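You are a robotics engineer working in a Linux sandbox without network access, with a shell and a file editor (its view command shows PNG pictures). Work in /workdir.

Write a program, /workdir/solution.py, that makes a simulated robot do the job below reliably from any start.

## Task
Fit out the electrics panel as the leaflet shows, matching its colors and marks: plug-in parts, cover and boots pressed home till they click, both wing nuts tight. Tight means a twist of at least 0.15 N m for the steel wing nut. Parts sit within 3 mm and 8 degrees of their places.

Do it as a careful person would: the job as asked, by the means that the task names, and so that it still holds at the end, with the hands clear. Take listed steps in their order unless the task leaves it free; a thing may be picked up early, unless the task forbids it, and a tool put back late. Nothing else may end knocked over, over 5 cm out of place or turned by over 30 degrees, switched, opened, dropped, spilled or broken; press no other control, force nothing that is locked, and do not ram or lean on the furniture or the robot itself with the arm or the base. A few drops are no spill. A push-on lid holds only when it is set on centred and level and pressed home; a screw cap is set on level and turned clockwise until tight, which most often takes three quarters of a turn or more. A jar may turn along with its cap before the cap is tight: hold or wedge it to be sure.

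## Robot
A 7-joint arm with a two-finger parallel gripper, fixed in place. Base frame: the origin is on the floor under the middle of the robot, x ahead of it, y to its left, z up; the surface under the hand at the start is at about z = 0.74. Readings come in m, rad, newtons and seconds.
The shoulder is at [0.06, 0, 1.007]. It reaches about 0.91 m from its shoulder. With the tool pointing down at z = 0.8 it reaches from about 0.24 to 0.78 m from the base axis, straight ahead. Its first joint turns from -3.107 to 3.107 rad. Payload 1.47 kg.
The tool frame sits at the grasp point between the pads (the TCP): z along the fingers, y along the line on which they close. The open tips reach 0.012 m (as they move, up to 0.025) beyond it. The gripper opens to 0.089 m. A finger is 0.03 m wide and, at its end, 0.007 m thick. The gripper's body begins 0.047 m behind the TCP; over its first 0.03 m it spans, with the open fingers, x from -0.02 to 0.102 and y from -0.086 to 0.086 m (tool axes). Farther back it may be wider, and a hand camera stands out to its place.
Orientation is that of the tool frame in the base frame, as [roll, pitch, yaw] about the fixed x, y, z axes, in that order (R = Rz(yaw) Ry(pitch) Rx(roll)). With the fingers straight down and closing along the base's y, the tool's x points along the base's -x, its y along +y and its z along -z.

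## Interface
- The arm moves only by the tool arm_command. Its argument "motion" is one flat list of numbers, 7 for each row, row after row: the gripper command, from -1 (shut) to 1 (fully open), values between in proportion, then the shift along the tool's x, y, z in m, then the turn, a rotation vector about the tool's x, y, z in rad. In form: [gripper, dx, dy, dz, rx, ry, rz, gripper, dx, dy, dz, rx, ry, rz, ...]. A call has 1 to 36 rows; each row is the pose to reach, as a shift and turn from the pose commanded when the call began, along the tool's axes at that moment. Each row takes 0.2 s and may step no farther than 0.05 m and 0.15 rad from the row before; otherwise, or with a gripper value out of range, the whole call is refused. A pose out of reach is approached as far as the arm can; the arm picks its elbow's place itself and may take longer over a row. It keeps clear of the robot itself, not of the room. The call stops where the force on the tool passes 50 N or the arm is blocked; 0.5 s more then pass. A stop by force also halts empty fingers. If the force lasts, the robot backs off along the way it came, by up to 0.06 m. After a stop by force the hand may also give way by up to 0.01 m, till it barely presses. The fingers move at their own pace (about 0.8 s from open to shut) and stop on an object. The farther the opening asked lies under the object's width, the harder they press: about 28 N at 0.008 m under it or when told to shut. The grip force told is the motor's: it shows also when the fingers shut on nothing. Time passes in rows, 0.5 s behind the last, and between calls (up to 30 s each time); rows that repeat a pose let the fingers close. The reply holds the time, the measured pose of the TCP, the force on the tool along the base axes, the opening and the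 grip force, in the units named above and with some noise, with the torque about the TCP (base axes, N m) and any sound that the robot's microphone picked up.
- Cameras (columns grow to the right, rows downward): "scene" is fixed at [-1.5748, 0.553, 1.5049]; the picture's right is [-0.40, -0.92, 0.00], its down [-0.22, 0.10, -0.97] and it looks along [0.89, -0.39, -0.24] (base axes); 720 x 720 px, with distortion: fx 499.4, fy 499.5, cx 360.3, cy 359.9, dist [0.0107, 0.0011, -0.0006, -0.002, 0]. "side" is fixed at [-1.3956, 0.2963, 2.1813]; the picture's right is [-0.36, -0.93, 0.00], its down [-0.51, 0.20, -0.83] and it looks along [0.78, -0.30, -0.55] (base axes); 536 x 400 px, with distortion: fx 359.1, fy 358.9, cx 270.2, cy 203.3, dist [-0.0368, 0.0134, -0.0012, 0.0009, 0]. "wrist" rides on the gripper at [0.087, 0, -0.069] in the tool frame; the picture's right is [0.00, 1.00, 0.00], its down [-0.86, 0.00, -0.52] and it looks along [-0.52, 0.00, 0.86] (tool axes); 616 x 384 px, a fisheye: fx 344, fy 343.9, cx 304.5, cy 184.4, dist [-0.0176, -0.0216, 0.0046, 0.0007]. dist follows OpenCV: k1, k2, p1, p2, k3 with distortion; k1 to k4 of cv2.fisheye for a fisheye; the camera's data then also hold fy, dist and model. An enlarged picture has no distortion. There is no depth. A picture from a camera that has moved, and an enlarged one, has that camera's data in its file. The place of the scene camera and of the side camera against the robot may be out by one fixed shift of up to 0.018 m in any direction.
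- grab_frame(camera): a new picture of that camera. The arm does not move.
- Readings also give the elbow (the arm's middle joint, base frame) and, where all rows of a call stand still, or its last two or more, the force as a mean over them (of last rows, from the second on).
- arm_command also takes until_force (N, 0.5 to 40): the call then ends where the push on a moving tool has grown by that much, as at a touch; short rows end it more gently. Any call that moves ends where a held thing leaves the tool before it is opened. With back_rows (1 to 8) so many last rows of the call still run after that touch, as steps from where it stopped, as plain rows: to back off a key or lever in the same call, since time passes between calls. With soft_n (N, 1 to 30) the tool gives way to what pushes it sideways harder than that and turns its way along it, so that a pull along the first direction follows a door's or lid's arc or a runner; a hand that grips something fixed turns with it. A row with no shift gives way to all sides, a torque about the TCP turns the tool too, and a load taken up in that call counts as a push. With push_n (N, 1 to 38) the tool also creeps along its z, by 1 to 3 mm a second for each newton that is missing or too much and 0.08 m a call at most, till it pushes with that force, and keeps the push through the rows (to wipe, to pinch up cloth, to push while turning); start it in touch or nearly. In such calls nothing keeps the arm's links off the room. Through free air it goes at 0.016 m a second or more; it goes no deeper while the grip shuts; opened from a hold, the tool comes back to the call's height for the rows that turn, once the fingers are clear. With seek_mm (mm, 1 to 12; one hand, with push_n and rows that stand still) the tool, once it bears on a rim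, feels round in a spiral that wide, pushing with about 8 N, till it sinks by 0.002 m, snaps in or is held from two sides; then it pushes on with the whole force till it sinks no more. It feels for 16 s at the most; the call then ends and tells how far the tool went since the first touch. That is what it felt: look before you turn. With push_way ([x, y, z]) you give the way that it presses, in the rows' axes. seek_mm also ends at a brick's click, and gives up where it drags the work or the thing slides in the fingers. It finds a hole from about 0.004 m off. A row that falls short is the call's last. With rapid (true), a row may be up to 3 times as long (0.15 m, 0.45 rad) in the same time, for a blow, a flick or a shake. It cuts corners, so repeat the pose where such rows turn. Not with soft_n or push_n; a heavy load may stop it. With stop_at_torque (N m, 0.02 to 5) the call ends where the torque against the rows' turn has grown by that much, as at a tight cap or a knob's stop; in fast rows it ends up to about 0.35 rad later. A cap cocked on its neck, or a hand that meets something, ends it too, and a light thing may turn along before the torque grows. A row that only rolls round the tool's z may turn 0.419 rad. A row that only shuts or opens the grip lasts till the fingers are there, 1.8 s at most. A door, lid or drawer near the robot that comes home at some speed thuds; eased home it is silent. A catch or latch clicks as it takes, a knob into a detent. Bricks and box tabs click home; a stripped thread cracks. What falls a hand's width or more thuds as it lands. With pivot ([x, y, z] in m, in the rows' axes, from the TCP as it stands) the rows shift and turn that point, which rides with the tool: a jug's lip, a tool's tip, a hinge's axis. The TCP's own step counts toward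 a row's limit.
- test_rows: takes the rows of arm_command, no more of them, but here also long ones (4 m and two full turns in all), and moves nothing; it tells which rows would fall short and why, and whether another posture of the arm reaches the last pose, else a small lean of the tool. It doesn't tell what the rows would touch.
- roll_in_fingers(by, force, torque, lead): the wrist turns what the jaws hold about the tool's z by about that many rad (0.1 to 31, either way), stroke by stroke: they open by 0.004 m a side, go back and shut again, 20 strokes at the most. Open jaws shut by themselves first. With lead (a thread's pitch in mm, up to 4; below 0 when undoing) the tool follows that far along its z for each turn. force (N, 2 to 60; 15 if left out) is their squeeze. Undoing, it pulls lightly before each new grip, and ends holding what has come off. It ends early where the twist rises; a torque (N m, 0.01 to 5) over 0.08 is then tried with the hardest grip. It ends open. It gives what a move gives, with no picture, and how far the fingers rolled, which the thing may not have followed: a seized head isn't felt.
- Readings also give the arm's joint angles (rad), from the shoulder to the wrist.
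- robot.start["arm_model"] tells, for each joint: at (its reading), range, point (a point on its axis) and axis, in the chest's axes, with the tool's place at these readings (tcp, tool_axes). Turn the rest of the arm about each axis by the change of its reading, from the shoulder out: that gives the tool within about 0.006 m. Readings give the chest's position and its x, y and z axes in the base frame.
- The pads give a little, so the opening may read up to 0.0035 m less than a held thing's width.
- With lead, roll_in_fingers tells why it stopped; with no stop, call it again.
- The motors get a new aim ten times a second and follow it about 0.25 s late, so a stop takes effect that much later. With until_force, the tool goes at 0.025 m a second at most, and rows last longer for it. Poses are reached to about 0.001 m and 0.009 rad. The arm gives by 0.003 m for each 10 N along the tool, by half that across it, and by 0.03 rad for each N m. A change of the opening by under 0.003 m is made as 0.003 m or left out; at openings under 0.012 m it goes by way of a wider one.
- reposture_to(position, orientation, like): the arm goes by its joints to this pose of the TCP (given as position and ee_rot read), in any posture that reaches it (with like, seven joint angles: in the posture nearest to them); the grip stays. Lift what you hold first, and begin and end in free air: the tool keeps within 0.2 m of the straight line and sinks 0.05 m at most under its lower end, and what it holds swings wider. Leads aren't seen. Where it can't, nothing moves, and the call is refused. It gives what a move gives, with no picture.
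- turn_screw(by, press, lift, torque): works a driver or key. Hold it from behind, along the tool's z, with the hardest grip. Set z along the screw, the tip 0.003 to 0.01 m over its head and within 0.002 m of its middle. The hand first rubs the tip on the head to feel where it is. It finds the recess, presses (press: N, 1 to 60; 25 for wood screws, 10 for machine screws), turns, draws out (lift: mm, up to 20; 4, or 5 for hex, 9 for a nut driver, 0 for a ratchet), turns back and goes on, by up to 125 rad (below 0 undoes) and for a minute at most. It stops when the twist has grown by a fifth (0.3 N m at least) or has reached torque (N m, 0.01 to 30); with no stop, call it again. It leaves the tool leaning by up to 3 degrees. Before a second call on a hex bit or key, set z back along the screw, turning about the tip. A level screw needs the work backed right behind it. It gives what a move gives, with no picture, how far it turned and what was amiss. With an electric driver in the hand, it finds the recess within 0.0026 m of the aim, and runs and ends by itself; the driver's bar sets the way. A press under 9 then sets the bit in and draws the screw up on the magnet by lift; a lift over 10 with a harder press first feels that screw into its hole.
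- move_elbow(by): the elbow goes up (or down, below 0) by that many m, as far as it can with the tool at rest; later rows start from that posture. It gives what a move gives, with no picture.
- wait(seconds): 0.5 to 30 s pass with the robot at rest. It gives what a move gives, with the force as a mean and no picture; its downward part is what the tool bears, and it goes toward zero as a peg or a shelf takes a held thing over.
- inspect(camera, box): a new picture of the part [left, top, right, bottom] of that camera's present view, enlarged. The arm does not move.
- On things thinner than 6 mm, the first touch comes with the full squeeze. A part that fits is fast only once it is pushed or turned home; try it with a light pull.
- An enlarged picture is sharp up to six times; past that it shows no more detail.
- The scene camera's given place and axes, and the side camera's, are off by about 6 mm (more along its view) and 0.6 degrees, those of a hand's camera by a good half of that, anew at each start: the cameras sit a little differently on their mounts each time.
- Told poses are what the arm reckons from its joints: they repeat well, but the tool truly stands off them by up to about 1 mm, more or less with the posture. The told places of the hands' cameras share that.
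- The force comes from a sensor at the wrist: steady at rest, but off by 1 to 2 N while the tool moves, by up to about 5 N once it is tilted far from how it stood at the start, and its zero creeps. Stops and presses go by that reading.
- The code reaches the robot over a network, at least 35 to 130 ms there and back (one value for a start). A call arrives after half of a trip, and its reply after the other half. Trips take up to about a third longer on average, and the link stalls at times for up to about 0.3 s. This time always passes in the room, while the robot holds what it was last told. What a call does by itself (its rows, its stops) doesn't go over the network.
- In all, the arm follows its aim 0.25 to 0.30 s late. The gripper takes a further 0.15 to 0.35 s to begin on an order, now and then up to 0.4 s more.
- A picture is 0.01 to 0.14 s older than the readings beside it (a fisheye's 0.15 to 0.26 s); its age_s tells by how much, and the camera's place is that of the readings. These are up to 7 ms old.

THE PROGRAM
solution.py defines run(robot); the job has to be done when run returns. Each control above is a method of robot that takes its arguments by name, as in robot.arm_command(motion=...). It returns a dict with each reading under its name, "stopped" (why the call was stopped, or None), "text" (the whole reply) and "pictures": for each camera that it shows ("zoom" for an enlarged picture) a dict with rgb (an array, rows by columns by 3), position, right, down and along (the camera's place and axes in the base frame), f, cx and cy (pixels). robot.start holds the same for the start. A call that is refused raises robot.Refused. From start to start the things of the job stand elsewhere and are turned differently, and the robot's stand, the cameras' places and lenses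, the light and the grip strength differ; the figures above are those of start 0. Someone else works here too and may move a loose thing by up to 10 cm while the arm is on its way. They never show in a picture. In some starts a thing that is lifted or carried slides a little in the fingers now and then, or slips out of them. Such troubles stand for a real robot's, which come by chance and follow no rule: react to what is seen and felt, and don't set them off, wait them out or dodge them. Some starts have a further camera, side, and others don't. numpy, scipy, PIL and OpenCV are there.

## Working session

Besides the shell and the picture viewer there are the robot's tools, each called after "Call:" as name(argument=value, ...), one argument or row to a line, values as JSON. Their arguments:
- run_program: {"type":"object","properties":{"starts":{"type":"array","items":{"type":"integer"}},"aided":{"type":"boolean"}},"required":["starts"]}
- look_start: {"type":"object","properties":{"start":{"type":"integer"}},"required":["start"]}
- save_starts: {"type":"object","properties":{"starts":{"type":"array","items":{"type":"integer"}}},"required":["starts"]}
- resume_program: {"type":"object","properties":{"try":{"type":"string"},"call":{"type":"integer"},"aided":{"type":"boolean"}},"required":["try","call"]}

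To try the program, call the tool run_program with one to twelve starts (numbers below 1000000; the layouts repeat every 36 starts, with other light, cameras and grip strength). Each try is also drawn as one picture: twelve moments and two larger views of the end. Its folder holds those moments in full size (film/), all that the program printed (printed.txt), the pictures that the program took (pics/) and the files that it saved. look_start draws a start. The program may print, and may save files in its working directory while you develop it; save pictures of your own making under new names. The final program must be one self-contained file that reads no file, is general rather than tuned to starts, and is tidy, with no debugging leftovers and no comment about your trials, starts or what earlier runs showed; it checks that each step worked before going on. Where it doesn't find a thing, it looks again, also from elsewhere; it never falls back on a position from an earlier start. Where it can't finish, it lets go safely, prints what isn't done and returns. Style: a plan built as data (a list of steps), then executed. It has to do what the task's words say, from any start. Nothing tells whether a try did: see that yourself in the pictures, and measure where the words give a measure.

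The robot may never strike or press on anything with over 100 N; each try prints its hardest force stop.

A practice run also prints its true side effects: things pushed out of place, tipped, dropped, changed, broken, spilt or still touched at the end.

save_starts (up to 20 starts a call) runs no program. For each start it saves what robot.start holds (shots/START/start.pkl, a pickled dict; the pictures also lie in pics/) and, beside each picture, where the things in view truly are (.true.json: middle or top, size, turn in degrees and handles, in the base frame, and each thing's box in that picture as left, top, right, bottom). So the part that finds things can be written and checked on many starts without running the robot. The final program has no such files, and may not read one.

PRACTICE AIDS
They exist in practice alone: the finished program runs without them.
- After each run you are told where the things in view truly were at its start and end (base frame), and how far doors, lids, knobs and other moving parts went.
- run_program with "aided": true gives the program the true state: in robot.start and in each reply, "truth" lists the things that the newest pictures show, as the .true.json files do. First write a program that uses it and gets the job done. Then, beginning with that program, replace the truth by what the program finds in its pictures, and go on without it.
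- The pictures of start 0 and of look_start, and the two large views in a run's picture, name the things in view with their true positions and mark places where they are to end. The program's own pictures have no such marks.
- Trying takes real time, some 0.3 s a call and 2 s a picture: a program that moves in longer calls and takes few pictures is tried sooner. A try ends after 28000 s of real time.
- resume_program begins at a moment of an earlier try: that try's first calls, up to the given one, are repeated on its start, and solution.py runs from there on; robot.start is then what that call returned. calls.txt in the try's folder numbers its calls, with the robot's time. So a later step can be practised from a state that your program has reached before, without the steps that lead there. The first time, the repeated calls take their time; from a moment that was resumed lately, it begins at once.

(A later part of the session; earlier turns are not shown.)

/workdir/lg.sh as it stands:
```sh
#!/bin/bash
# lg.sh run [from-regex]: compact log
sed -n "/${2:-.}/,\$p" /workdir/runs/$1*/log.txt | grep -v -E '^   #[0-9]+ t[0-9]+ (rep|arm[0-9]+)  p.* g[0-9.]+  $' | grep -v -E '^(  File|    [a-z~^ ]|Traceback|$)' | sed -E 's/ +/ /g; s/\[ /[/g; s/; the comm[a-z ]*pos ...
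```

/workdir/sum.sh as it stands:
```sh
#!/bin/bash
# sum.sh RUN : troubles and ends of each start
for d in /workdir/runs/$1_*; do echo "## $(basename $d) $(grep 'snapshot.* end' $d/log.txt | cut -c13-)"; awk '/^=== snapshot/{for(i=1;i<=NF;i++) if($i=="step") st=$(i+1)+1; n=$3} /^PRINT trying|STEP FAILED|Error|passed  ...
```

```bash
cd /workdir; free -m; cat /sys/fs/cgroup/memory.max /sys/fs/cgroup/memory.peak /sys/fs/cgroup/memory.events 2>/dev/null; nproc; df -h /workdir /tmp | cat; for s in 2 3 5 7; do echo "-- $s"; ls runs/043_start$s | head -5; tail -2 runs/043_start$s/log.txt | cut -c1-150; tail -2 runs/043_start$s/printed.txt; tail -1 runs/043_start$s/calls.txt; done; du -sh runs
```

```text
               total        used        free      shared  buff/cache   available
Mem:            3984         342        3576          13         292        3641
Swap:              0           0           0
2
Filesystem      Size  Used Avail Use% Mounted on
/dev/vda        252G  4.2G   77G   6% /
/dev/vda        252G  4.2G   77G   6% /
-- 2
log.txt
pics
printed.txt
solution.py
text.txt
   #47 t60 rep  p[ 80.6 408.4 424.9] F[-0.1  0.2  0.1] M[-0.03  0.   -0.01] g69.9  
   #50 t64 rep  p[-160.1  398.3  426.1] F[ 0.1  0.1 -0.2] M[0.   0.02 0.  ] g69.9  
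-- 3
calls.txt
film
film.png
log.txt
pics
   #47 t62 rep  p[-21.2 369.6 396.1] F[0.1 0.1 0.3] M[-0.05  0.01 -0.01] g69.5  
   #50 t64 rep  p[-169.8  406.4  425.4] F[ 0.1 -0.4 -0.1] M[0.03 0.02 0.  ] g69.5  
52 65.3 s inspect
-- 5
log.txt
pics
printed.txt
solution.py
text.txt
   #47 t63 rep  p[ 77.3 414.1 425. ] F[0.1 0.3 0.2] M[-0.07  0.03 -0.01] g70.1  
   #50 t66 rep  p[-167.9  404.6  424.7] F[0.1 0.7 0.4] M[-0.12  0.01  0.  ] g70.1  
-- 7
log.txt
pics
printed.txt
solution.py
text.txt
   #47 t63 rep  p[ -9.7 350.7 395.6] F[-0.3 -0.1 -0.2] M[ 0.02 -0.03 -0.01] g69.8  
   #50 t65 rep  p[-159.7  398.4  425.5] F[ 0.2  0.  -0.3] M[0.02 0.03 0.02] g69.8  
2.6G	runstail: cannot open 'runs/043_start2/calls.txt' for reading: No such file or directory
tail: cannot open 'runs/043_start5/calls.txt' for reading: No such file or directory
tail: cannot open 'runs/043_start7/calls.txt' for reading: No such file or directory
```

```bash
cd /workdir && ./lg.sh 043_start9 prepared 200 | head -75
```

```text
=== snapshot 54 prepared t 101 real 665
examine(ignition unit) -> 0.32 p[151.1 -296.5 7.2] r[2.2 -5.3 -88.9] cpu0.4
examine(ignition unit) -> 0.49 p[146.3 -293.7 2.3] r[0.2 0. 92.2] cpu0.4
search(ignition unit) -> True cpu2.5
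next_move(ignition unit) -> move 0.1 w78 -> L0 p[58. -59. 29.] r[0. 0. 0.] cpu0.2
 #79 t205 arm6 {'until_force': 6} p[148.5 -294. 18.8] F[-0.4 0.2 0. ] M[-0.04 -0.06 -0.01] g87.5 
take(ignition unit) -> None pick L0 cpu0.2
 #82 t210 arm2 p[149.1 -295.1 59.1] F[-0.2 0.3 0. ] M[-0.04 -0.04 -0.02] g68.5 row 1: the held thing left the tool 
bring TROUBLE the ignition unit is not in the fingers
PRINT trying again: the ignition unit is not in the fingers
 #89 t226 arm17 {'until_force': 4} p[-140.3 319.1 21.5] F[-0.5 0.3 0.9] M[-0.06 -0.06 0. ] g68.5 row 12: FORCE 
recover() -> None cpu0.1
examine(ignition unit) -> 0.00 p[-140.1 320.1 4.3] r[0.7 -0.2 -89. ] cpu0.4
search(ignition unit) -> False cpu1.0
 REFUSED reposture_to it found no way there; nothing moved
 REFUSED reposture_to it found no way there; nothing moved
 REFUSED reposture_to it found no way there; nothing moved
 REFUSED reposture_to it found no way there; nothing moved
 REFUSED reposture_to it found no way there; nothing moved
 REFUSED reposture_to it found no way there; nothing moved
 REFUSED reposture_to it found no way there; nothing moved
 REFUSED reposture_to it found no way there; nothing moved
 REFUSED reposture_to it found no way there; nothing moved
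examine(ignition unit) -> 0.51 p[158.9 -295.2 3.7] r[-1.8 -18.3 -82.7] cpu0.4
next_move(ignition unit) -> move 0.4 w78 -> L10d p[58. -59. 29.] r[0. 0. 0.] cpu0.0
 #150 t331 arm6 {'until_force': 6} p[157.9 -291. 22.3] F[-0.5 0.1 0.1] M[-0.01 -0.07 0.01] g87.5 
take TROUBLE the ignition unit is not in the fingers
PRINT trying again: the ignition unit is not in the fingers
 #153 t335 arm3 p[158.7 -290.6 58.7] F[-0.1 0.1 0.2] M[0. -0.02 0. ] g68.5 row 1: the held thing left the tool 
 #158 t347 arm18 {'until_force': 4} p[-140. 321.8 24.4] F[-0.8 0. 0.7] M[-0.04 -0.08 0.01] g68.5 row 12: FORCE 
recover() -> None cpu0.1
examine(ignition unit) -> 0.00 p[-140.4 318.9 5.7] r[1.8 18.3 97.7] cpu0.4
search(ignition unit) -> False cpu1.0
 REFUSED reposture_to it found no way there; nothing moved
 REFUSED reposture_to it found no way there; nothing moved
 REFUSED reposture_to it found no way there; nothing moved
 REFUSED reposture_to it found no way there; nothing moved
 REFUSED reposture_to it found no way there; nothing moved
 REFUSED reposture_to it found no way there; nothing moved
 REFUSED reposture_to it found no way there; nothing moved
 REFUSED reposture_to it found no way there; nothing moved
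 REFUSED reposture_to it found no way there; nothing moved
examine(ignition unit) -> 0.40 p[150.1 -336.3 -0.2] r[0.2 16.9 -107.7] cpu0.5
PRINT trying again: the ignition unit is nowhere to be seen
recover() -> None cpu0.0
examine(ignition unit) -> 0.00 p[-140.4 319. 5.4] r[2.2 18. 98.4] cpu0.5
search(ignition unit) -> False cpu1.1
 REFUSED reposture_to it found no way there; nothing moved
 REFUSED reposture_to it found no way there; nothing moved
 REFUSED reposture_to it found no way there; nothing moved
 REFUSED reposture_to it found no way there; nothing moved
 REFUSED reposture_to it found no way there; nothing moved
 REFUSED reposture_to it found no way there; nothing moved
 REFUSED reposture_to it found no way there; nothing moved
 REFUSED reposture_to it found no way there; nothing moved
 REFUSED reposture_to it found no way there; nothing moved
examine(ignition unit) -> 0.40 p[151.4 -336.9 -1.1] r[0.1 -16.7 72.1] cpu0.5
examine(ignition unit) -> 0.26 p[5.4 -63.5 34.8] r[0.1 18.2 -179.8] cpu0.5
PRINT trying again: the ignition unit is nowhere to be seen
recover() -> None cpu0.0
STEP FAILED 0 ignition unit it went wrong 4 times
PRINT FAILED 0 ignition unit
=== snapshot 271 after step 0 ignition unit t 543 real 1024
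examine(relay) -> 0.38 p[-159.7 -123.5 0.9] r[1.6 1.9 -166.6] TRUE[-5.5 0.2 6.2] tilt90 cpu0.6
 REFUSED reposture_to it found no way there; nothing moved
 REFUSED reposture_to it found no way there; nothing moved
 REFUSED reposture_to it found no way there; nothing moved
 REFUSED reposture_to it found no way there; nothing moved
 REFUSED reposture_to it found no way there; nothing moved
 REFUSED reposture_to it found no way there; nothing moved
 REFUSED reposture_to it found no way there; nothing moved
 REFUSED reposture_to it found no way there; nothing moved
 REFUSED reposture_to it found no way there; nothing moved
 REFUSED reposture_to it found no way there; nothing moved
 REFUSED reposture_to it found no way there; nothing moved
```

```bash
cd /workdir; wc -l src/*; ls; free -m
```

```text
  245 src/10_geom.py
  146 src/20_models.py
  107 src/25_kinds.py
  197 src/30_vision.py
   92 src/35_search.py
  218 src/40_arm.py
  241 src/50_bench.py
  171 src/55_planner.py
  185 src/60_hands.py
   84 src/65_wrench.py
  131 src/70_plan.py
 1817 total
a.txt
build.py
c1.pkl
c2.pkl
cal1.pkl
dev.py
e1.py
lg.sh
lib0.py
m.png
m2.png
mk.py
mont.py
pics
runs
shots
solution.py
src
start0
sum.sh
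t1.py
t10.py
t11.py
t12.py
t13.py
t14.py
t15.py
t16.py
t17.py
t18.py
t19.py
t2.py
t20.py
t21.py
t22.py
t23.py
t24.py
t25.py
t3.py
t4.py
t5.py
t6.py
t7.py
t8.py
t9.py
tr.py
tri.py
x1.py
x2.py
xa.py
xr.py
               total        used        free      shared  buff/cache   available
Mem:            3984         342        3650          13         219        3641
Swap:              0           0           0
```

```bash
cd /workdir; cat src/10_geom.py src/20_models.py src/25_kinds.py
```

```text
import collections
import functools
import itertools

import cv2
import numpy as np
from scipy import ndimage
from scipy.spatial.transform import Rotation

X, Y, Z = np.eye(3)
DEG = np.pi / 180


# ---------------------------------------------------------------- geometry

def unit(v):
    v = np.asarray(v, float)
    return v / np.maximum(np.linalg.norm(v, axis=-1, keepdims=True), 1e-12)


def shift(*offset):
    T = np.eye(4)
    T[:3, 3] = np.ravel(offset)
    return T


def spin(rotvec):
    T = np.eye(4)
    T[:3, :3] = cv2.Rodrigues(np.asarray(rotvec, float))[0]
    return T


def frame(x, z, origin=(0, 0, 0)):
    T = shift(origin)
    T[:3, :3] = np.column_stack([x, np.cross(z, x), z])
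    return T


def inverse(T):
    out = np.eye(4)
    out[:3, :3] = T[:3, :3].T
    out[:3, 3] = -T[:3, :3].T @ T[:3, 3]
    return out


def carry(T, points):
    return np.asarray(points, float) @ T[:3, :3].T + T[:3, 3]


def rotvec(R):
    return Rotation.from_matrix(R[:3, :3]).as_rotvec()


def apart(A, B):
    """Distance and angle between two poses."""
    return np.linalg.norm(A[:3, 3] - B[:3, 3]), np.linalg.norm(rotvec(A[:3, :3].T @ B[:3, :3]))


def heading(v):
    return np.arctan2(v[1], v[0])


def level(angle):
    return np.array([np.cos(angle), np.sin(angle), 0.0])


def rectangle(x, y, length, width):
    return np.array([(-1, -1), (1, -1), (1, 1), (-1, 1)]) * (length / 2, width / 2) + (x, y)


def clearance(first, second, moves=np.zeros((1, 3)), horizon=4.0):
    """The least gap between two sets of boxes (centres, axes, half sizes) for each move of the first set."""
    (ca, Ra, ha), (cb, Rb, hb) = first, second
    ea, eb = ((np.abs(R) * h[:, None]).sum(2) for R, h in ((Ra, ha), (Rb, hb)))
    middle, span = (moves.max(0) + moves.min(0)) / 2, np.ptp(moves, axis=0) / 2
    i, j = np.nonzero((np.abs(cb - ca[:, None] - middle) - ea[:, None] - eb - span < horizon).all(2))
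    if not len(i):
        return np.full(len(moves), horizon)
    A, B = Ra[i].transpose(0, 2, 1), Rb[j].transpose(0, 2, 1)
    crossed = unit(np.cross(A[:, :, None], B[:, None]).reshape(-1, 9, 3) + 1e-9)
    axes = np.concatenate([A, B, crossed], 1)
    reach = (np.abs(axes @ Ra[i]) * ha[i, None]).sum(2) + (np.abs(axes @ Rb[j]) * hb[j, None]).sum(2)
    offset = (axes * (cb[j] - ca[i])[:, None]).sum(2)
    return np.minimum((np.abs(offset[..., None] - axes @ moves.T) - reach[..., None]).max(1).min(0), horizon)


def moved(boxes, T, margin=0.0):
    centres, axes, halves = boxes
    return carry(T, centres), T[:3, :3] @ axes, halves + margin


def joined(sets):
    return tuple(np.concatenate(column) for column in zip(*sets))


class Shape:
    """A rigid thing made of convex prisms: its edges, painted faces and bounding boxes."""

    def __init__(self, step):
        self.step = step
        self.edges, self.spots, self.solids, self.cases, self.corners = [], [], [], [], []

    def _line(self, at, a, b, side, face, radius=0.0, kind=0, inset=0.8):
        length = np.linalg.norm(b - a)
        if length < 1.2:
            return
        inset = min(inset + radius * (kind == 0), length / 2)
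        count = max(1, round((length - 2 * inset) / self.step))
        along = (b - a) / length
        for s in inset + (np.arange(count) + 0.5) / count * (length - 2 * inset):
            axes = [at[:3, :3] @ v for v in (along, side, face)]
            self.edges.append([*carry(at, a + along * s), *np.ravel(axes), radius, kind])

    def _paint(self, at, corners, normal, paint):
        if paint is None:
            return
        middle = corners.mean(0)
        area = np.linalg.norm(np.cross(corners, np.roll(corners, -1, 0)).sum(0)) / 2
        points = [middle] + [middle + 0.62 * (c - middle) for c in corners[::1 + len(corners) // 7]]
        for point in points:
            self.spots.append((carry(at, point), at[:3, :3] @ normal, area ** 0.7 / len(points), paint))

    def prism(self, outline, low, high, paint=None, bevel=0.0, at=np.eye(4), radius=0.0, seen=True):
        outline = np.column_stack([outline, np.zeros(len(outline))])
        following = np.roll(outline, -1, 0)
        sides = unit(np.cross(following - outline, Z))
        for a, b, side, before in zip(outline, following, sides, np.roll(sides, 1, 0)):
            if not seen:
                break
            for z, face in ((high - bevel, Z), (low + bevel, -Z)):
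                lift = z * Z - bevel * side
                self._line(at, a + lift, b + lift, side, face, bevel, inset=0.0 if radius else 0.8)
            if not radius:
                corner = a - bevel * (side + before) / (1 + side @ before)
                self._line(at, corner + low * Z, corner + high * Z, side, before, bevel)
            wall = np.array([a + low * Z, b + low * Z, b + high * Z, a + high * Z])
            self._paint(at, wall, side, paint)
        if radius and seen:
            for kind in (1, -1):
                middle = outline.mean(0)
                self._line(at, middle + (low + bevel) * Z, middle + (high - bevel) * Z, Z, Z, radius, kind)
        self._paint(at, outline + high * Z, Z, paint)
        self._paint(at, outline + low * Z, -Z, paint)
        normals = np.vstack([sides, Z, -Z]) @ at[:3, :3].T
        offsets = np.r_[(sides * outline).sum(1), high, -low] + normals @ at[:3, 3]
        self.solids.append(np.column_stack([normals, offsets - 0.45 * bevel - 0.05]))
        points = np.vstack([outline + low * Z, outline + high * Z])
        self.corners.append(carry(at, points))
        least, most = points.min(0), points.max(0)
        self.cases.append((carry(at, (least + most) / 2), at[:3, :3], (most - least) / 2))
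        return self

    def box(self, x, y, length, width, low, high, paint=None, **options):
        return self.prism(rectangle(x, y, length, width), low, high, paint, **options)

    def cylinder(self, x, y, radius, low, high, paint=None, **options):
        count = 24 if radius > 6 else 12
        angles = np.arange(count) * 2 * np.pi / count
        outline = np.column_stack([np.cos(angles), np.sin(angles)]) * radius * (1 + 3 / count ** 2) + (x, y)
        return self.prism(outline, low, high, paint, radius=radius, **options)

    def cap(self, height):
        """Gives the last prism a chamfered top, which takes room but shows no edges of its own."""
        centre, axes, halves = self.cases.pop()
        self.cases.append((centre + height / 2 * Z, axes, halves + height / 2 * Z))
        return self

    def mark(self, outline, z, paint=None, at=np.eye(4)):
        outline = np.column_stack([outline, np.full(len(outline), z)])
        for a, b in zip(outline, np.roll(outline, -1, 0)):
            self._line(at, a, b, Z, Z, inset=0.3)
        low, high = np.sort(carry(at, [outline.min(0) - 0.5, outline.max(0) + 0.5]), axis=0)
        self.spots = [spot for spot in self.spots if (spot[0] < low).any() or (spot[0] > high).any()]
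        self._paint(at, outline + 0.1 * Z, Z, paint)
        return self

    def patch(self, outline, z, paint, at=np.eye(4)):
        self._paint(at, np.column_stack([outline, np.full(len(outline), z)]), Z, paint)
        return self

    def dots(self, points, z, paint, weight):
        self.spots += [(np.array([x, y, z]), Z, weight, paint) for x, y in points]
        return self

    def done(self):
        self.planes = np.vstack(self.solids)
        self.first_plane = np.cumsum([0] + [len(s) for s in self.solids[:-1]])
        self.edges = np.array(self.edges).reshape(-1, 14)
        self.hull = np.vstack(self.corners)
        self.middle = (self.hull.min(0) + self.hull.max(0)) / 2
        self.radius = np.linalg.norm(self.hull - self.middle, axis=1).max()
        self.cases = tuple(np.array(column) for column in zip(*self.cases))
        self.spots = tuple(np.array(column) for column in zip(*self.spots))
        return self

    def contains(self, T, points):
        outside = carry(inverse(T), points) @ self.planes[:, :3].T - self.planes[:, 3]
        return (np.maximum.reduceat(outside, self.first_plane, axis=1) < 0).any(1)

    def hides(self, T, points, eye):
        """Which points this shape, at pose T, hides from the eye."""
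        back = inverse(T)
        normals, offsets = self.planes[:, :3], self.planes[:, 3]
        start = carry(back, points) @ normals.T - offsets
        end = normals @ carry(back, eye) - offsets
        with np.errstate(divide='ignore', invalid='ignore'):
            crossing = start / (start - end)
        enter = np.where(start > 0, np.where(end < 0, crossing, 2.0), 0.0)
        leave = np.where((start <= 0) & (end > 0), crossing, 1.0)
        enter = np.maximum.reduceat(enter, self.first_plane, axis=1)
        return (enter < np.minimum.reduceat(leave, self.first_plane, axis=1)).any(1)

    def unhidden(self, T, points, eye, others):
        free = ~self.hides(T, points, eye)
        middle = carry(T, self.middle)
        for shape, pose in others:
            centre = carry(pose, shape.middle)
            if np.linalg.norm(np.cross(centre - eye, unit(middle - eye))) < shape.radius + self.radius:
                free &= ~shape.hides(pose, points, eye)
        return free

    def faces(self, T, eye, others=()):
        """Painted points that the eye sees, with their weights and paints."""
        point, normal, weight, paint = self.spots
        facing = (normal * unit(carry(inverse(T), eye) - point)).sum(1)
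        keep = np.flatnonzero(facing > 0.2)
        keep = keep[self.unhidden(T, carry(T, point + 0.2 * normal)[keep], eye, others)]
        return carry(T, point[keep]), (weight * facing)[keep], paint[keep]

    def outline(self, T, eye, others=()):
        """Points and directions of the edges that the eye sees, and which of them are silhouette."""
        edges = self.edges
        point, along, side, face = (edges[:, i:i + 3] for i in (0, 3, 6, 9))
        radius, kind = edges[:, 12:13], edges[:, 13]
        sight = unit(carry(inverse(T), eye) - point)
        front, top = (side * sight).sum(1) > 0.06, (face * sight).sum(1) > 0.06
        outward = unit(np.cross(along, sight))
        outward *= np.where(kind != 0, kind, np.sign((outward * (side + face)).sum(1)))[:, None]
        crease = front & top & (kind == 0)
        outward[crease] = unit(side + face)[crease]
        keep = front | top | (kind != 0)
        point = (point + radius * outward)[keep]
        probe = carry(T, point + 0.15 * outward[keep] + 0.3 * sight[keep])
        free = self.unhidden(T, probe, eye, others)
        return carry(T, point[free]), along[keep][free] @ T[:3, :3].T, ~crease[keep][free]


# ---------------------------------------------------------------- the kit (mm)

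DECK, RACK_TOP, ROD_TOP, CHAMFER = 26.0, 15.0, 111.0, 0.9
ALONG_X, ALONG_Y = frame(X, -Y), frame(Y, X)
RELAY_BLADES = ((8, 0, ALONG_Y), (0, 8.4, ALONG_X), (0, -8.4, ALONG_X), (-8.4, 0, ALONG_X))
FLASHER_BLADES = ((-8, 0, ALONG_Y), (2, 8.4, ALONG_X), (2, -8.4, ALONG_X))
FUSE_BLADES = ((4.6, 0, ALONG_X), (-4.6, 0, ALONG_X))
WING = np.array([(5.5, 1.5), (10.1, 2.9), (15.9, 8.3), (16.8, 13.1), (14.4, 16.8), (10.4, 16.2), (5.7, 9)])


def panel_shape():
    s, rim = Shape(2.0).box(-0.5, 3, 200, 308, 0, 6, bevel=0.8), DECK - CHAMFER
    for x, y in ((0, 95), (0, 143), (80, 25), (-85, 25), (70, -132), (-45, -143)):
        s.patch(rectangle(x, y, 30, 24), 6, 'slate')
    s.box(58, -59, 54, 84, 6, rim).cap(CHAMFER).mark(rectangle(58, -59, 7.5, 41.5), rim)
    for k, (blades, paint) in enumerate([(RELAY_BLADES, 'blue')] * 3 + [(FLASHER_BLADES, 'white')]):
        s.box(-6, 11 - 45 * k, 34, 34, 6, rim).cap(CHAMFER).mark(rectangle(-21.4, 11 - 45 * k, 2.5, 22), rim + 0.3)
        s.patch(rectangle(-6, 11 - 45 * k, 34, 40), rim, paint)
        for x, y, way in blades:
            s.mark(rectangle(x - 6, y + 11 - 45 * k, *((7.5, 2.3) if way is ALONG_X else (2.3, 7.5))), rim)
    s.box(-62, -59.5, 27.7, 117, 17, rim).cap(CHAMFER).box(-62, -59.5, 36, 125, 6, 17, bevel=0.5)
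    for k in range(6):
        s.mark(rectangle(-90.5, -12 - 19 * k, 16, 16), 6.1).mark(rectangle(-62, -12 - 19 * k, 15.5, 2.1), rim)
    for side in (1, -1):
        s.box(side * 58.5, 95, 3, 66, 6, 21.5).cylinder(side * 70, 95, 3, 6, ROD_TOP, bevel=1.0)
        s.mark(rectangle(side * 44, 50, 16, 16), 6.1)
        for y in (-140.7, 147):
            s.cylinder(-0.5 + side * 89, y, 5, 6, 8.5, bevel=1.2)
        for y in (63.5, 126.5):
            s.box(side * 43.5, y, 27, 3, 6, 21.5)
    return s.done()


def with_blades(s, blades, length, width):
    w, tip = width / 2, -length
    outline = np.array([(-w, 0), (-w, tip + 1.8), (1.4 - w, tip), (w - 1.4, tip), (w, tip + 1.8), (w, 0)])
    for x, y, way in blades:
        s.prism(outline, -0.42, 0.42, 'metal', at=shift(x, y, 0) @ way)
    return s.done()


def relay_shape():
    s = Shape(1.5).box(0, 0, 27.9, 27.9, 0, 25, 'black', bevel=1.0).mark(rectangle(-10, 0, 4, 22.2), 25.2, 'white')
    return with_blades(s, RELAY_BLADES, 11, 6.4)


def flasher_shape():
    s = Shape(1.5).cylinder(0, 0, 15, 0, 30, 'orange', bevel=1.2).mark(rectangle(-8.7, 0, 4, 16), 30.2, 'black')
    return with_blades(s, FLASHER_BLADES, 11, 6.4)


def fuse_shape(colour):
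    s = Shape(1.0).box(0, 0, 18.95, 5.06, 3, 12.3, colour, bevel=0.4).box(0, 0, 14.4, 4.2, 0, 3, colour)
    return with_blades(s, FUSE_BLADES, 6.6, 5.3)


def nut_shape():
    s = Shape(1.0).cylinder(0, 0, 6.5, 0, 9, 'metal', bevel=0.3)
    for angle in (0, np.pi):
        s.prism(WING, -1.45, 1.45, 'metal', at=spin(angle * Z) @ ALONG_X)
    return s.done()


def ignition_shape():
    letters = np.array([(2.5, 25), (-2.5, 25), (-2.7, 20.6), (3.4, 20), (3.2, 7.7), (0.5, 10.5), (3.5, 2.2), (3.5, -2.8),
                        (-2.5, -9.4), (-0.8, -14.4)])
    s = Shape(2.5).box(0, 0, 50, 78, 0, 20, 'blue', bevel=1.5).box(0, 0, 6, 40, -8, 0, seen=False)
    return s.dots(letters, 20, 'white', 7).dots(-letters, 20, 'blue', 7).done()


def battery_shape():
    s = Shape(2.5).box(0, 0, 111.6, 57.6, 0, 85, 'black', bevel=2.0)
    for side, paint in ((1, 'red'), (-1, None)):
        s.cylinder(side * 38, -18.8, 3.9, 85, 93, bevel=0.6).mark(rectangle(side * 19, -19, 15.2, 15.2), 85.1, paint)
    return s.done()


def bar_shape():
    s = Shape(2.0).box(0, 0, 163.6, 17.8, 0, 6, 'metal')
    ring = 4.1 * np.array([level(a)[:2] for a in np.arange(12) * np.pi / 6])
    for side in (1, -1):
        s.mark(ring + (side * 70, 0), 6).mark(ring + (side * 70, 0), 0, at=spin(np.pi * X))
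    return s.done()


def rack_shape():
    s = Shape(2.5).box(0, 0, 34, 184, 0, RACK_TOP - CHAMFER, 'white').cap(CHAMFER)
    for k in range(6):
        s.mark(rectangle(0, 30 * (k - 2.5), 15.5, 2.2), RACK_TOP - CHAMFER)
    return s.done()


def cradle_shape():
    s = Shape(2.5).box(0, 0, 40, 76, 0, 3, 'wood', bevel=0.3)
    for side in (1, -1):
        s.box(0, side * 31, 40, 10, 3, 13, 'wood', bevel=0.3)
    return s.done()


def rest_shape():
    s = Shape(3.0).box(0, 0, 100, 170, 0, 3, 'wood')
    return s.box(25, 0, 44, 80, 3, 12, seen=False).box(-41, 0, 10, 120, 3, 12, seen=False).done()


def leaflet_shape():
    s = Shape(8.0).box(148, 0, 296, 430, -2, 2, at=shift(-96, 0, 0) @ spin(-63.3 * DEG * Y), seen=False)
    return s.box(135, 0, 270, 430, -2, 2, at=shift(96, 0, 0) @ spin(-102.5 * DEG * Y), seen=False).done()


def fingertip(gap):
    """How far the fingers reach beyond the tool centre point."""
    return np.sqrt(55 ** 2 - (gap / 2 - 10) ** 2) - 30.7


@functools.lru_cache(maxsize=64)
def hand_shape(gap):
    s, tip = Shape(1.0), fingertip(gap)
    pad = np.array([(-13, 0), (13, 0), (15, 2), (15, 35.5), (13, 37.5), (-13, 37.5), (-15, 35.5), (-15, 2)])
    for side in (1, -1):
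        s.prism(pad + (0, tip - 37.5), -1, 1, at=shift(0, side * (gap / 2 + 1), 0) @ ALONG_X)
        s.box(0, side * (gap / 2 + 4.6), 30, 5.2, tip - 38, tip)
        s.box(0, side * (gap / 2 + 10.6), 16.8, 6.8, tip - 45, tip - 11.5)
        s.box(0, side * (gap / 2 + 10), 31, 16, -50, tip - 38, seen=False)
        s.box(0, side * (gap / 2 + 31), 14, 32, -75, tip - 47, seen=False)
    for x, length, width, low, high in ((0, 42, 104, -80, -47), (0, 74, 100, -150, -80), (-40, 22, 36, -128, -80),
                                        (0, 86, 112, -180, -150), (0, 92, 92, -300, -180)):
        s.box(x, 0, length, width, low, high, seen=False)
    return s.done()


def camera_shape():
    at = shift(87, 0, -69) @ spin(-31.1 * DEG * Y)
    return Shape(9.0).box(0, 0, 24, 24, -12, 12, at=at).box(-38, 0, 60, 10, -12, 2, at=at @ spin(-6 * DEG * Y)).done()


@functools.lru_cache(maxsize=64)
def hand_boxes(gap):
    """Boxes round the hand and its camera, with room to spare behind the fingers."""
    centres, axes, halves = joined([hand_shape(gap).cases, CAMERA.cases])
    return centres, axes, halves + 2.5 * (centres[:, 2:] < -45)


PANEL, CAMERA = panel_shape(), camera_shape()
SOCKET_ROW = Shape(9.0).box(-6, -56.5, 34, 169, 12, DECK).done()


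class Grip:
    """One way for the jaws to stand to a part, with the shifts at which the pads still cover it well."""

    def __init__(self, shape, face, size, width, share, turn):
        self.shape, self.size, self.width, self.share, self.turn = shape, size, width, share, turn
        self.tips = face @ spin(turn * Y)
        self.base = self.tips @ shift(0, 0, -fingertip(width))

    def shifts(self):
        """Shifts of the tool along its own axes, and how poor the hold is at each."""
        grid = np.array([(x, 0, z) for x in np.arange(-18, 19, 1.5) for z in np.arange(-6, 22)])
        steps = np.linspace(-1, 1, 9)
        patch = carry(spin(-self.turn * Y), [(u * self.size[0], 0, v * self.size[1]) for u in steps for v in steps])
        x, z = grid[:, :1], grid[:, 2:]
        covered = ((np.abs(patch[:, 0] - x) < 14.5) & (np.abs(patch[:, 2] - z + 18.7) < 18.3)).mean(1)
        hull = carry(inverse(self.tips), self.shape.hull)
        wide = hull[np.abs(hull[:, 1]) > self.width / 2 + 0.6]
        good = (covered >= self.share * covered.max()) & ~((np.abs(wide[:, 0] - x) < 16) & (wide[:, 2] < z + 1)).any(1)
        return grid[good], (2 * (1 - covered / covered.max()) + 0.01 * np.abs(grid).sum(1))[good]


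def across(angles, width, length, low, high, lean=180, share=0.5, cost=0.0):
    """Holds on a part's sides: the pads are to cover this length, between these heights."""
    return [(frame(level(angle * DEG), -Z, (0, 0, (low + high) / 2)), (length / 2, (high - low) / 2), width,
             lean, share, cost) for angle in angles]


def endwise(angles, low, high, length, depth):
    """Holds from a part's top to its foot, good only for fetching it."""
    return [(frame(np.cross(side * Z, level(angle * DEG)), level(angle * DEG), (0, 0, (low + high) / 2)),
             (length / 2, depth / 2), high - low, 70, 0.7, 3.0) for angle in angles for side in (1, -1)]


def on_sides(count, among=None):
    return [spin(90 * DEG * X) @ spin(2 * np.pi * k / count * Z) for k in range(among or count)]


class Kind:
    """A sort of thing: its shape and chief paint, how it may lie and where the jaws may take it."""

    def __init__(self, shape, paint, rests, holds=(), turns=1, guises=1, steady=1, firm=None, edge=3.5):
        self.shape, self.paint, self.holds, self.firm, self.edge = shape, paint, holds, firm, edge
        self.turns, self.guises, self.steady = turns, guises, steady
        self.rests = [shift(-carry(R, shape.middle) * (1, 1, 0) - carry(R, shape.hull)[:, 2].min() * Z) @ R
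                      for R in rests]

    def grips(self):
        """All grips, with their costs and the tool's axes in the part's frame."""
        found = [(Grip(self.shape, face, size, width, share, turn * DEG), cost)
                 for face, size, width, lean, share, cost in self.holds
                 for turn in range(-170, 181, 10) if abs(turn) <= lean]
        grips, costs = zip(*found)
        return grips, np.array(costs), np.array([grip.base[:3, :3] for grip in grips])

    def twins(self, T):
        """The poses that are the same as this one."""
        return [T @ spin(2 * np.pi * k / self.turns * Z) for k in range(self.turns)]

    def lookalikes(self, T):
        """The poses that only marks and blades tell from this one."""
        return [T @ spin(2 * np.pi * k / self.guises * Z) for k in range(self.guises)]


UPRIGHT, FLIPPED = [np.eye(4)], [spin(np.pi * X)]
OVER_X, OVER_Y, ALL_ROUND = (90, 270), (0, 180), range(0, 360, 15)


def fuse_kind(colour):
    holds = across(OVER_X, 18.95, 4.6, 3.3, 12) + across(OVER_Y, 5.06, 18, 3.3, 12) + endwise(OVER_X, -6.6, 12.3, 12, 2)
    return Kind(fuse_shape(colour), colour, on_sides(4, 2) + FLIPPED, holds, turns=2, firm=5.06)


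def boot_kind(colour):
    return Kind(Shape(1.0).cylinder(0, 0, 8, 0, 15, colour, bevel=2.0).done(), colour, UPRIGHT + on_sides(1),
                across(ALL_ROUND, 16, 6, 7, 13, share=0.6), turns=24)


KINDS = {
    'panel': Kind(PANEL, 'slate', UPRIGHT),
    'leaflet': Kind(leaflet_shape(), 'white', UPRIGHT),
    'battery': Kind(battery_shape(), 'black', UPRIGHT, across(OVER_Y, 57.6, 30, 56, 82, lean=30, share=0.8), guises=2),
    'pad': Kind(Shape(2.5).box(0, 0, 111, 57, 0, 6, 'rust', bevel=1.0).done(), 'rust', UPRIGHT,
                across(OVER_Y, 57, 30, 0.5, 5.5, lean=20), turns=2),
    'squeezed pad': Kind(Shape(2.5).box(0, 0, 111, 55.2, 0, 6, 'rust', bevel=1.0).done(), 'rust', UPRIGHT),
    'bar': Kind(bar_shape(), 'metal', UPRIGHT, across(OVER_Y, 17.8, 30, 0.5, 5.5, lean=20), turns=2),
    'ignition unit': Kind(ignition_shape(), 'blue', [spin(18 * DEG * Y), spin(-18 * DEG * Y)] + UPRIGHT,
                          across(OVER_X, 50, 30, 2, 18, lean=60) + across(OVER_Y, 78, 30, 2, 18), guises=2, steady=2),
    'cover': Kind(Shape(2.5).box(0, 0, 34, 123, 0, 23.4, 'clear', bevel=0.5).done(), 'clear', UPRIGHT,
                  across(OVER_X, 34, 30, 6, 22, lean=40), turns=2, edge=1.2),
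    'flasher': Kind(flasher_shape(), 'orange', on_sides(12) + UPRIGHT + FLIPPED,
                    across(ALL_ROUND, 30, 8, 2, 28) + endwise(range(0, 360, 30), -11, 30, 20, 20), guises=18, steady=13),
    'relay': Kind(relay_shape(), 'black', on_sides(4) + UPRIGHT + FLIPPED,
                  across(OVER_X + OVER_Y, 27.9, 26, 1, 24) + endwise(OVER_X + OVER_Y, -11, 25, 20, 20), guises=4, steady=5),
    'wing nut': Kind(nut_shape(), 'metal', on_sides(1) + UPRIGHT,
                     across(OVER_X, 33.6, 5, 10, 16, share=0.95) + across(OVER_Y, 2.9, 28, 10, 16, lean=0)
                     + endwise(OVER_X, 0, 16.8, 26, 3), turns=2, firm=2.9),
    'red boot': boot_kind('red'),
    'black boot': boot_kind('black'),
    'rest': Kind(rest_shape(), 'wood', UPRIGHT, turns=2),
    'rack': Kind(rack_shape(), 'white', UPRIGHT, turns=2),
    'cradle': Kind(cradle_shape(), 'wood', UPRIGHT, turns=2),
    **{f'{colour} fuse': fuse_kind(colour) for colour in ('green', 'red', 'yellow', 'beige', 'blue', 'white')},
}
```

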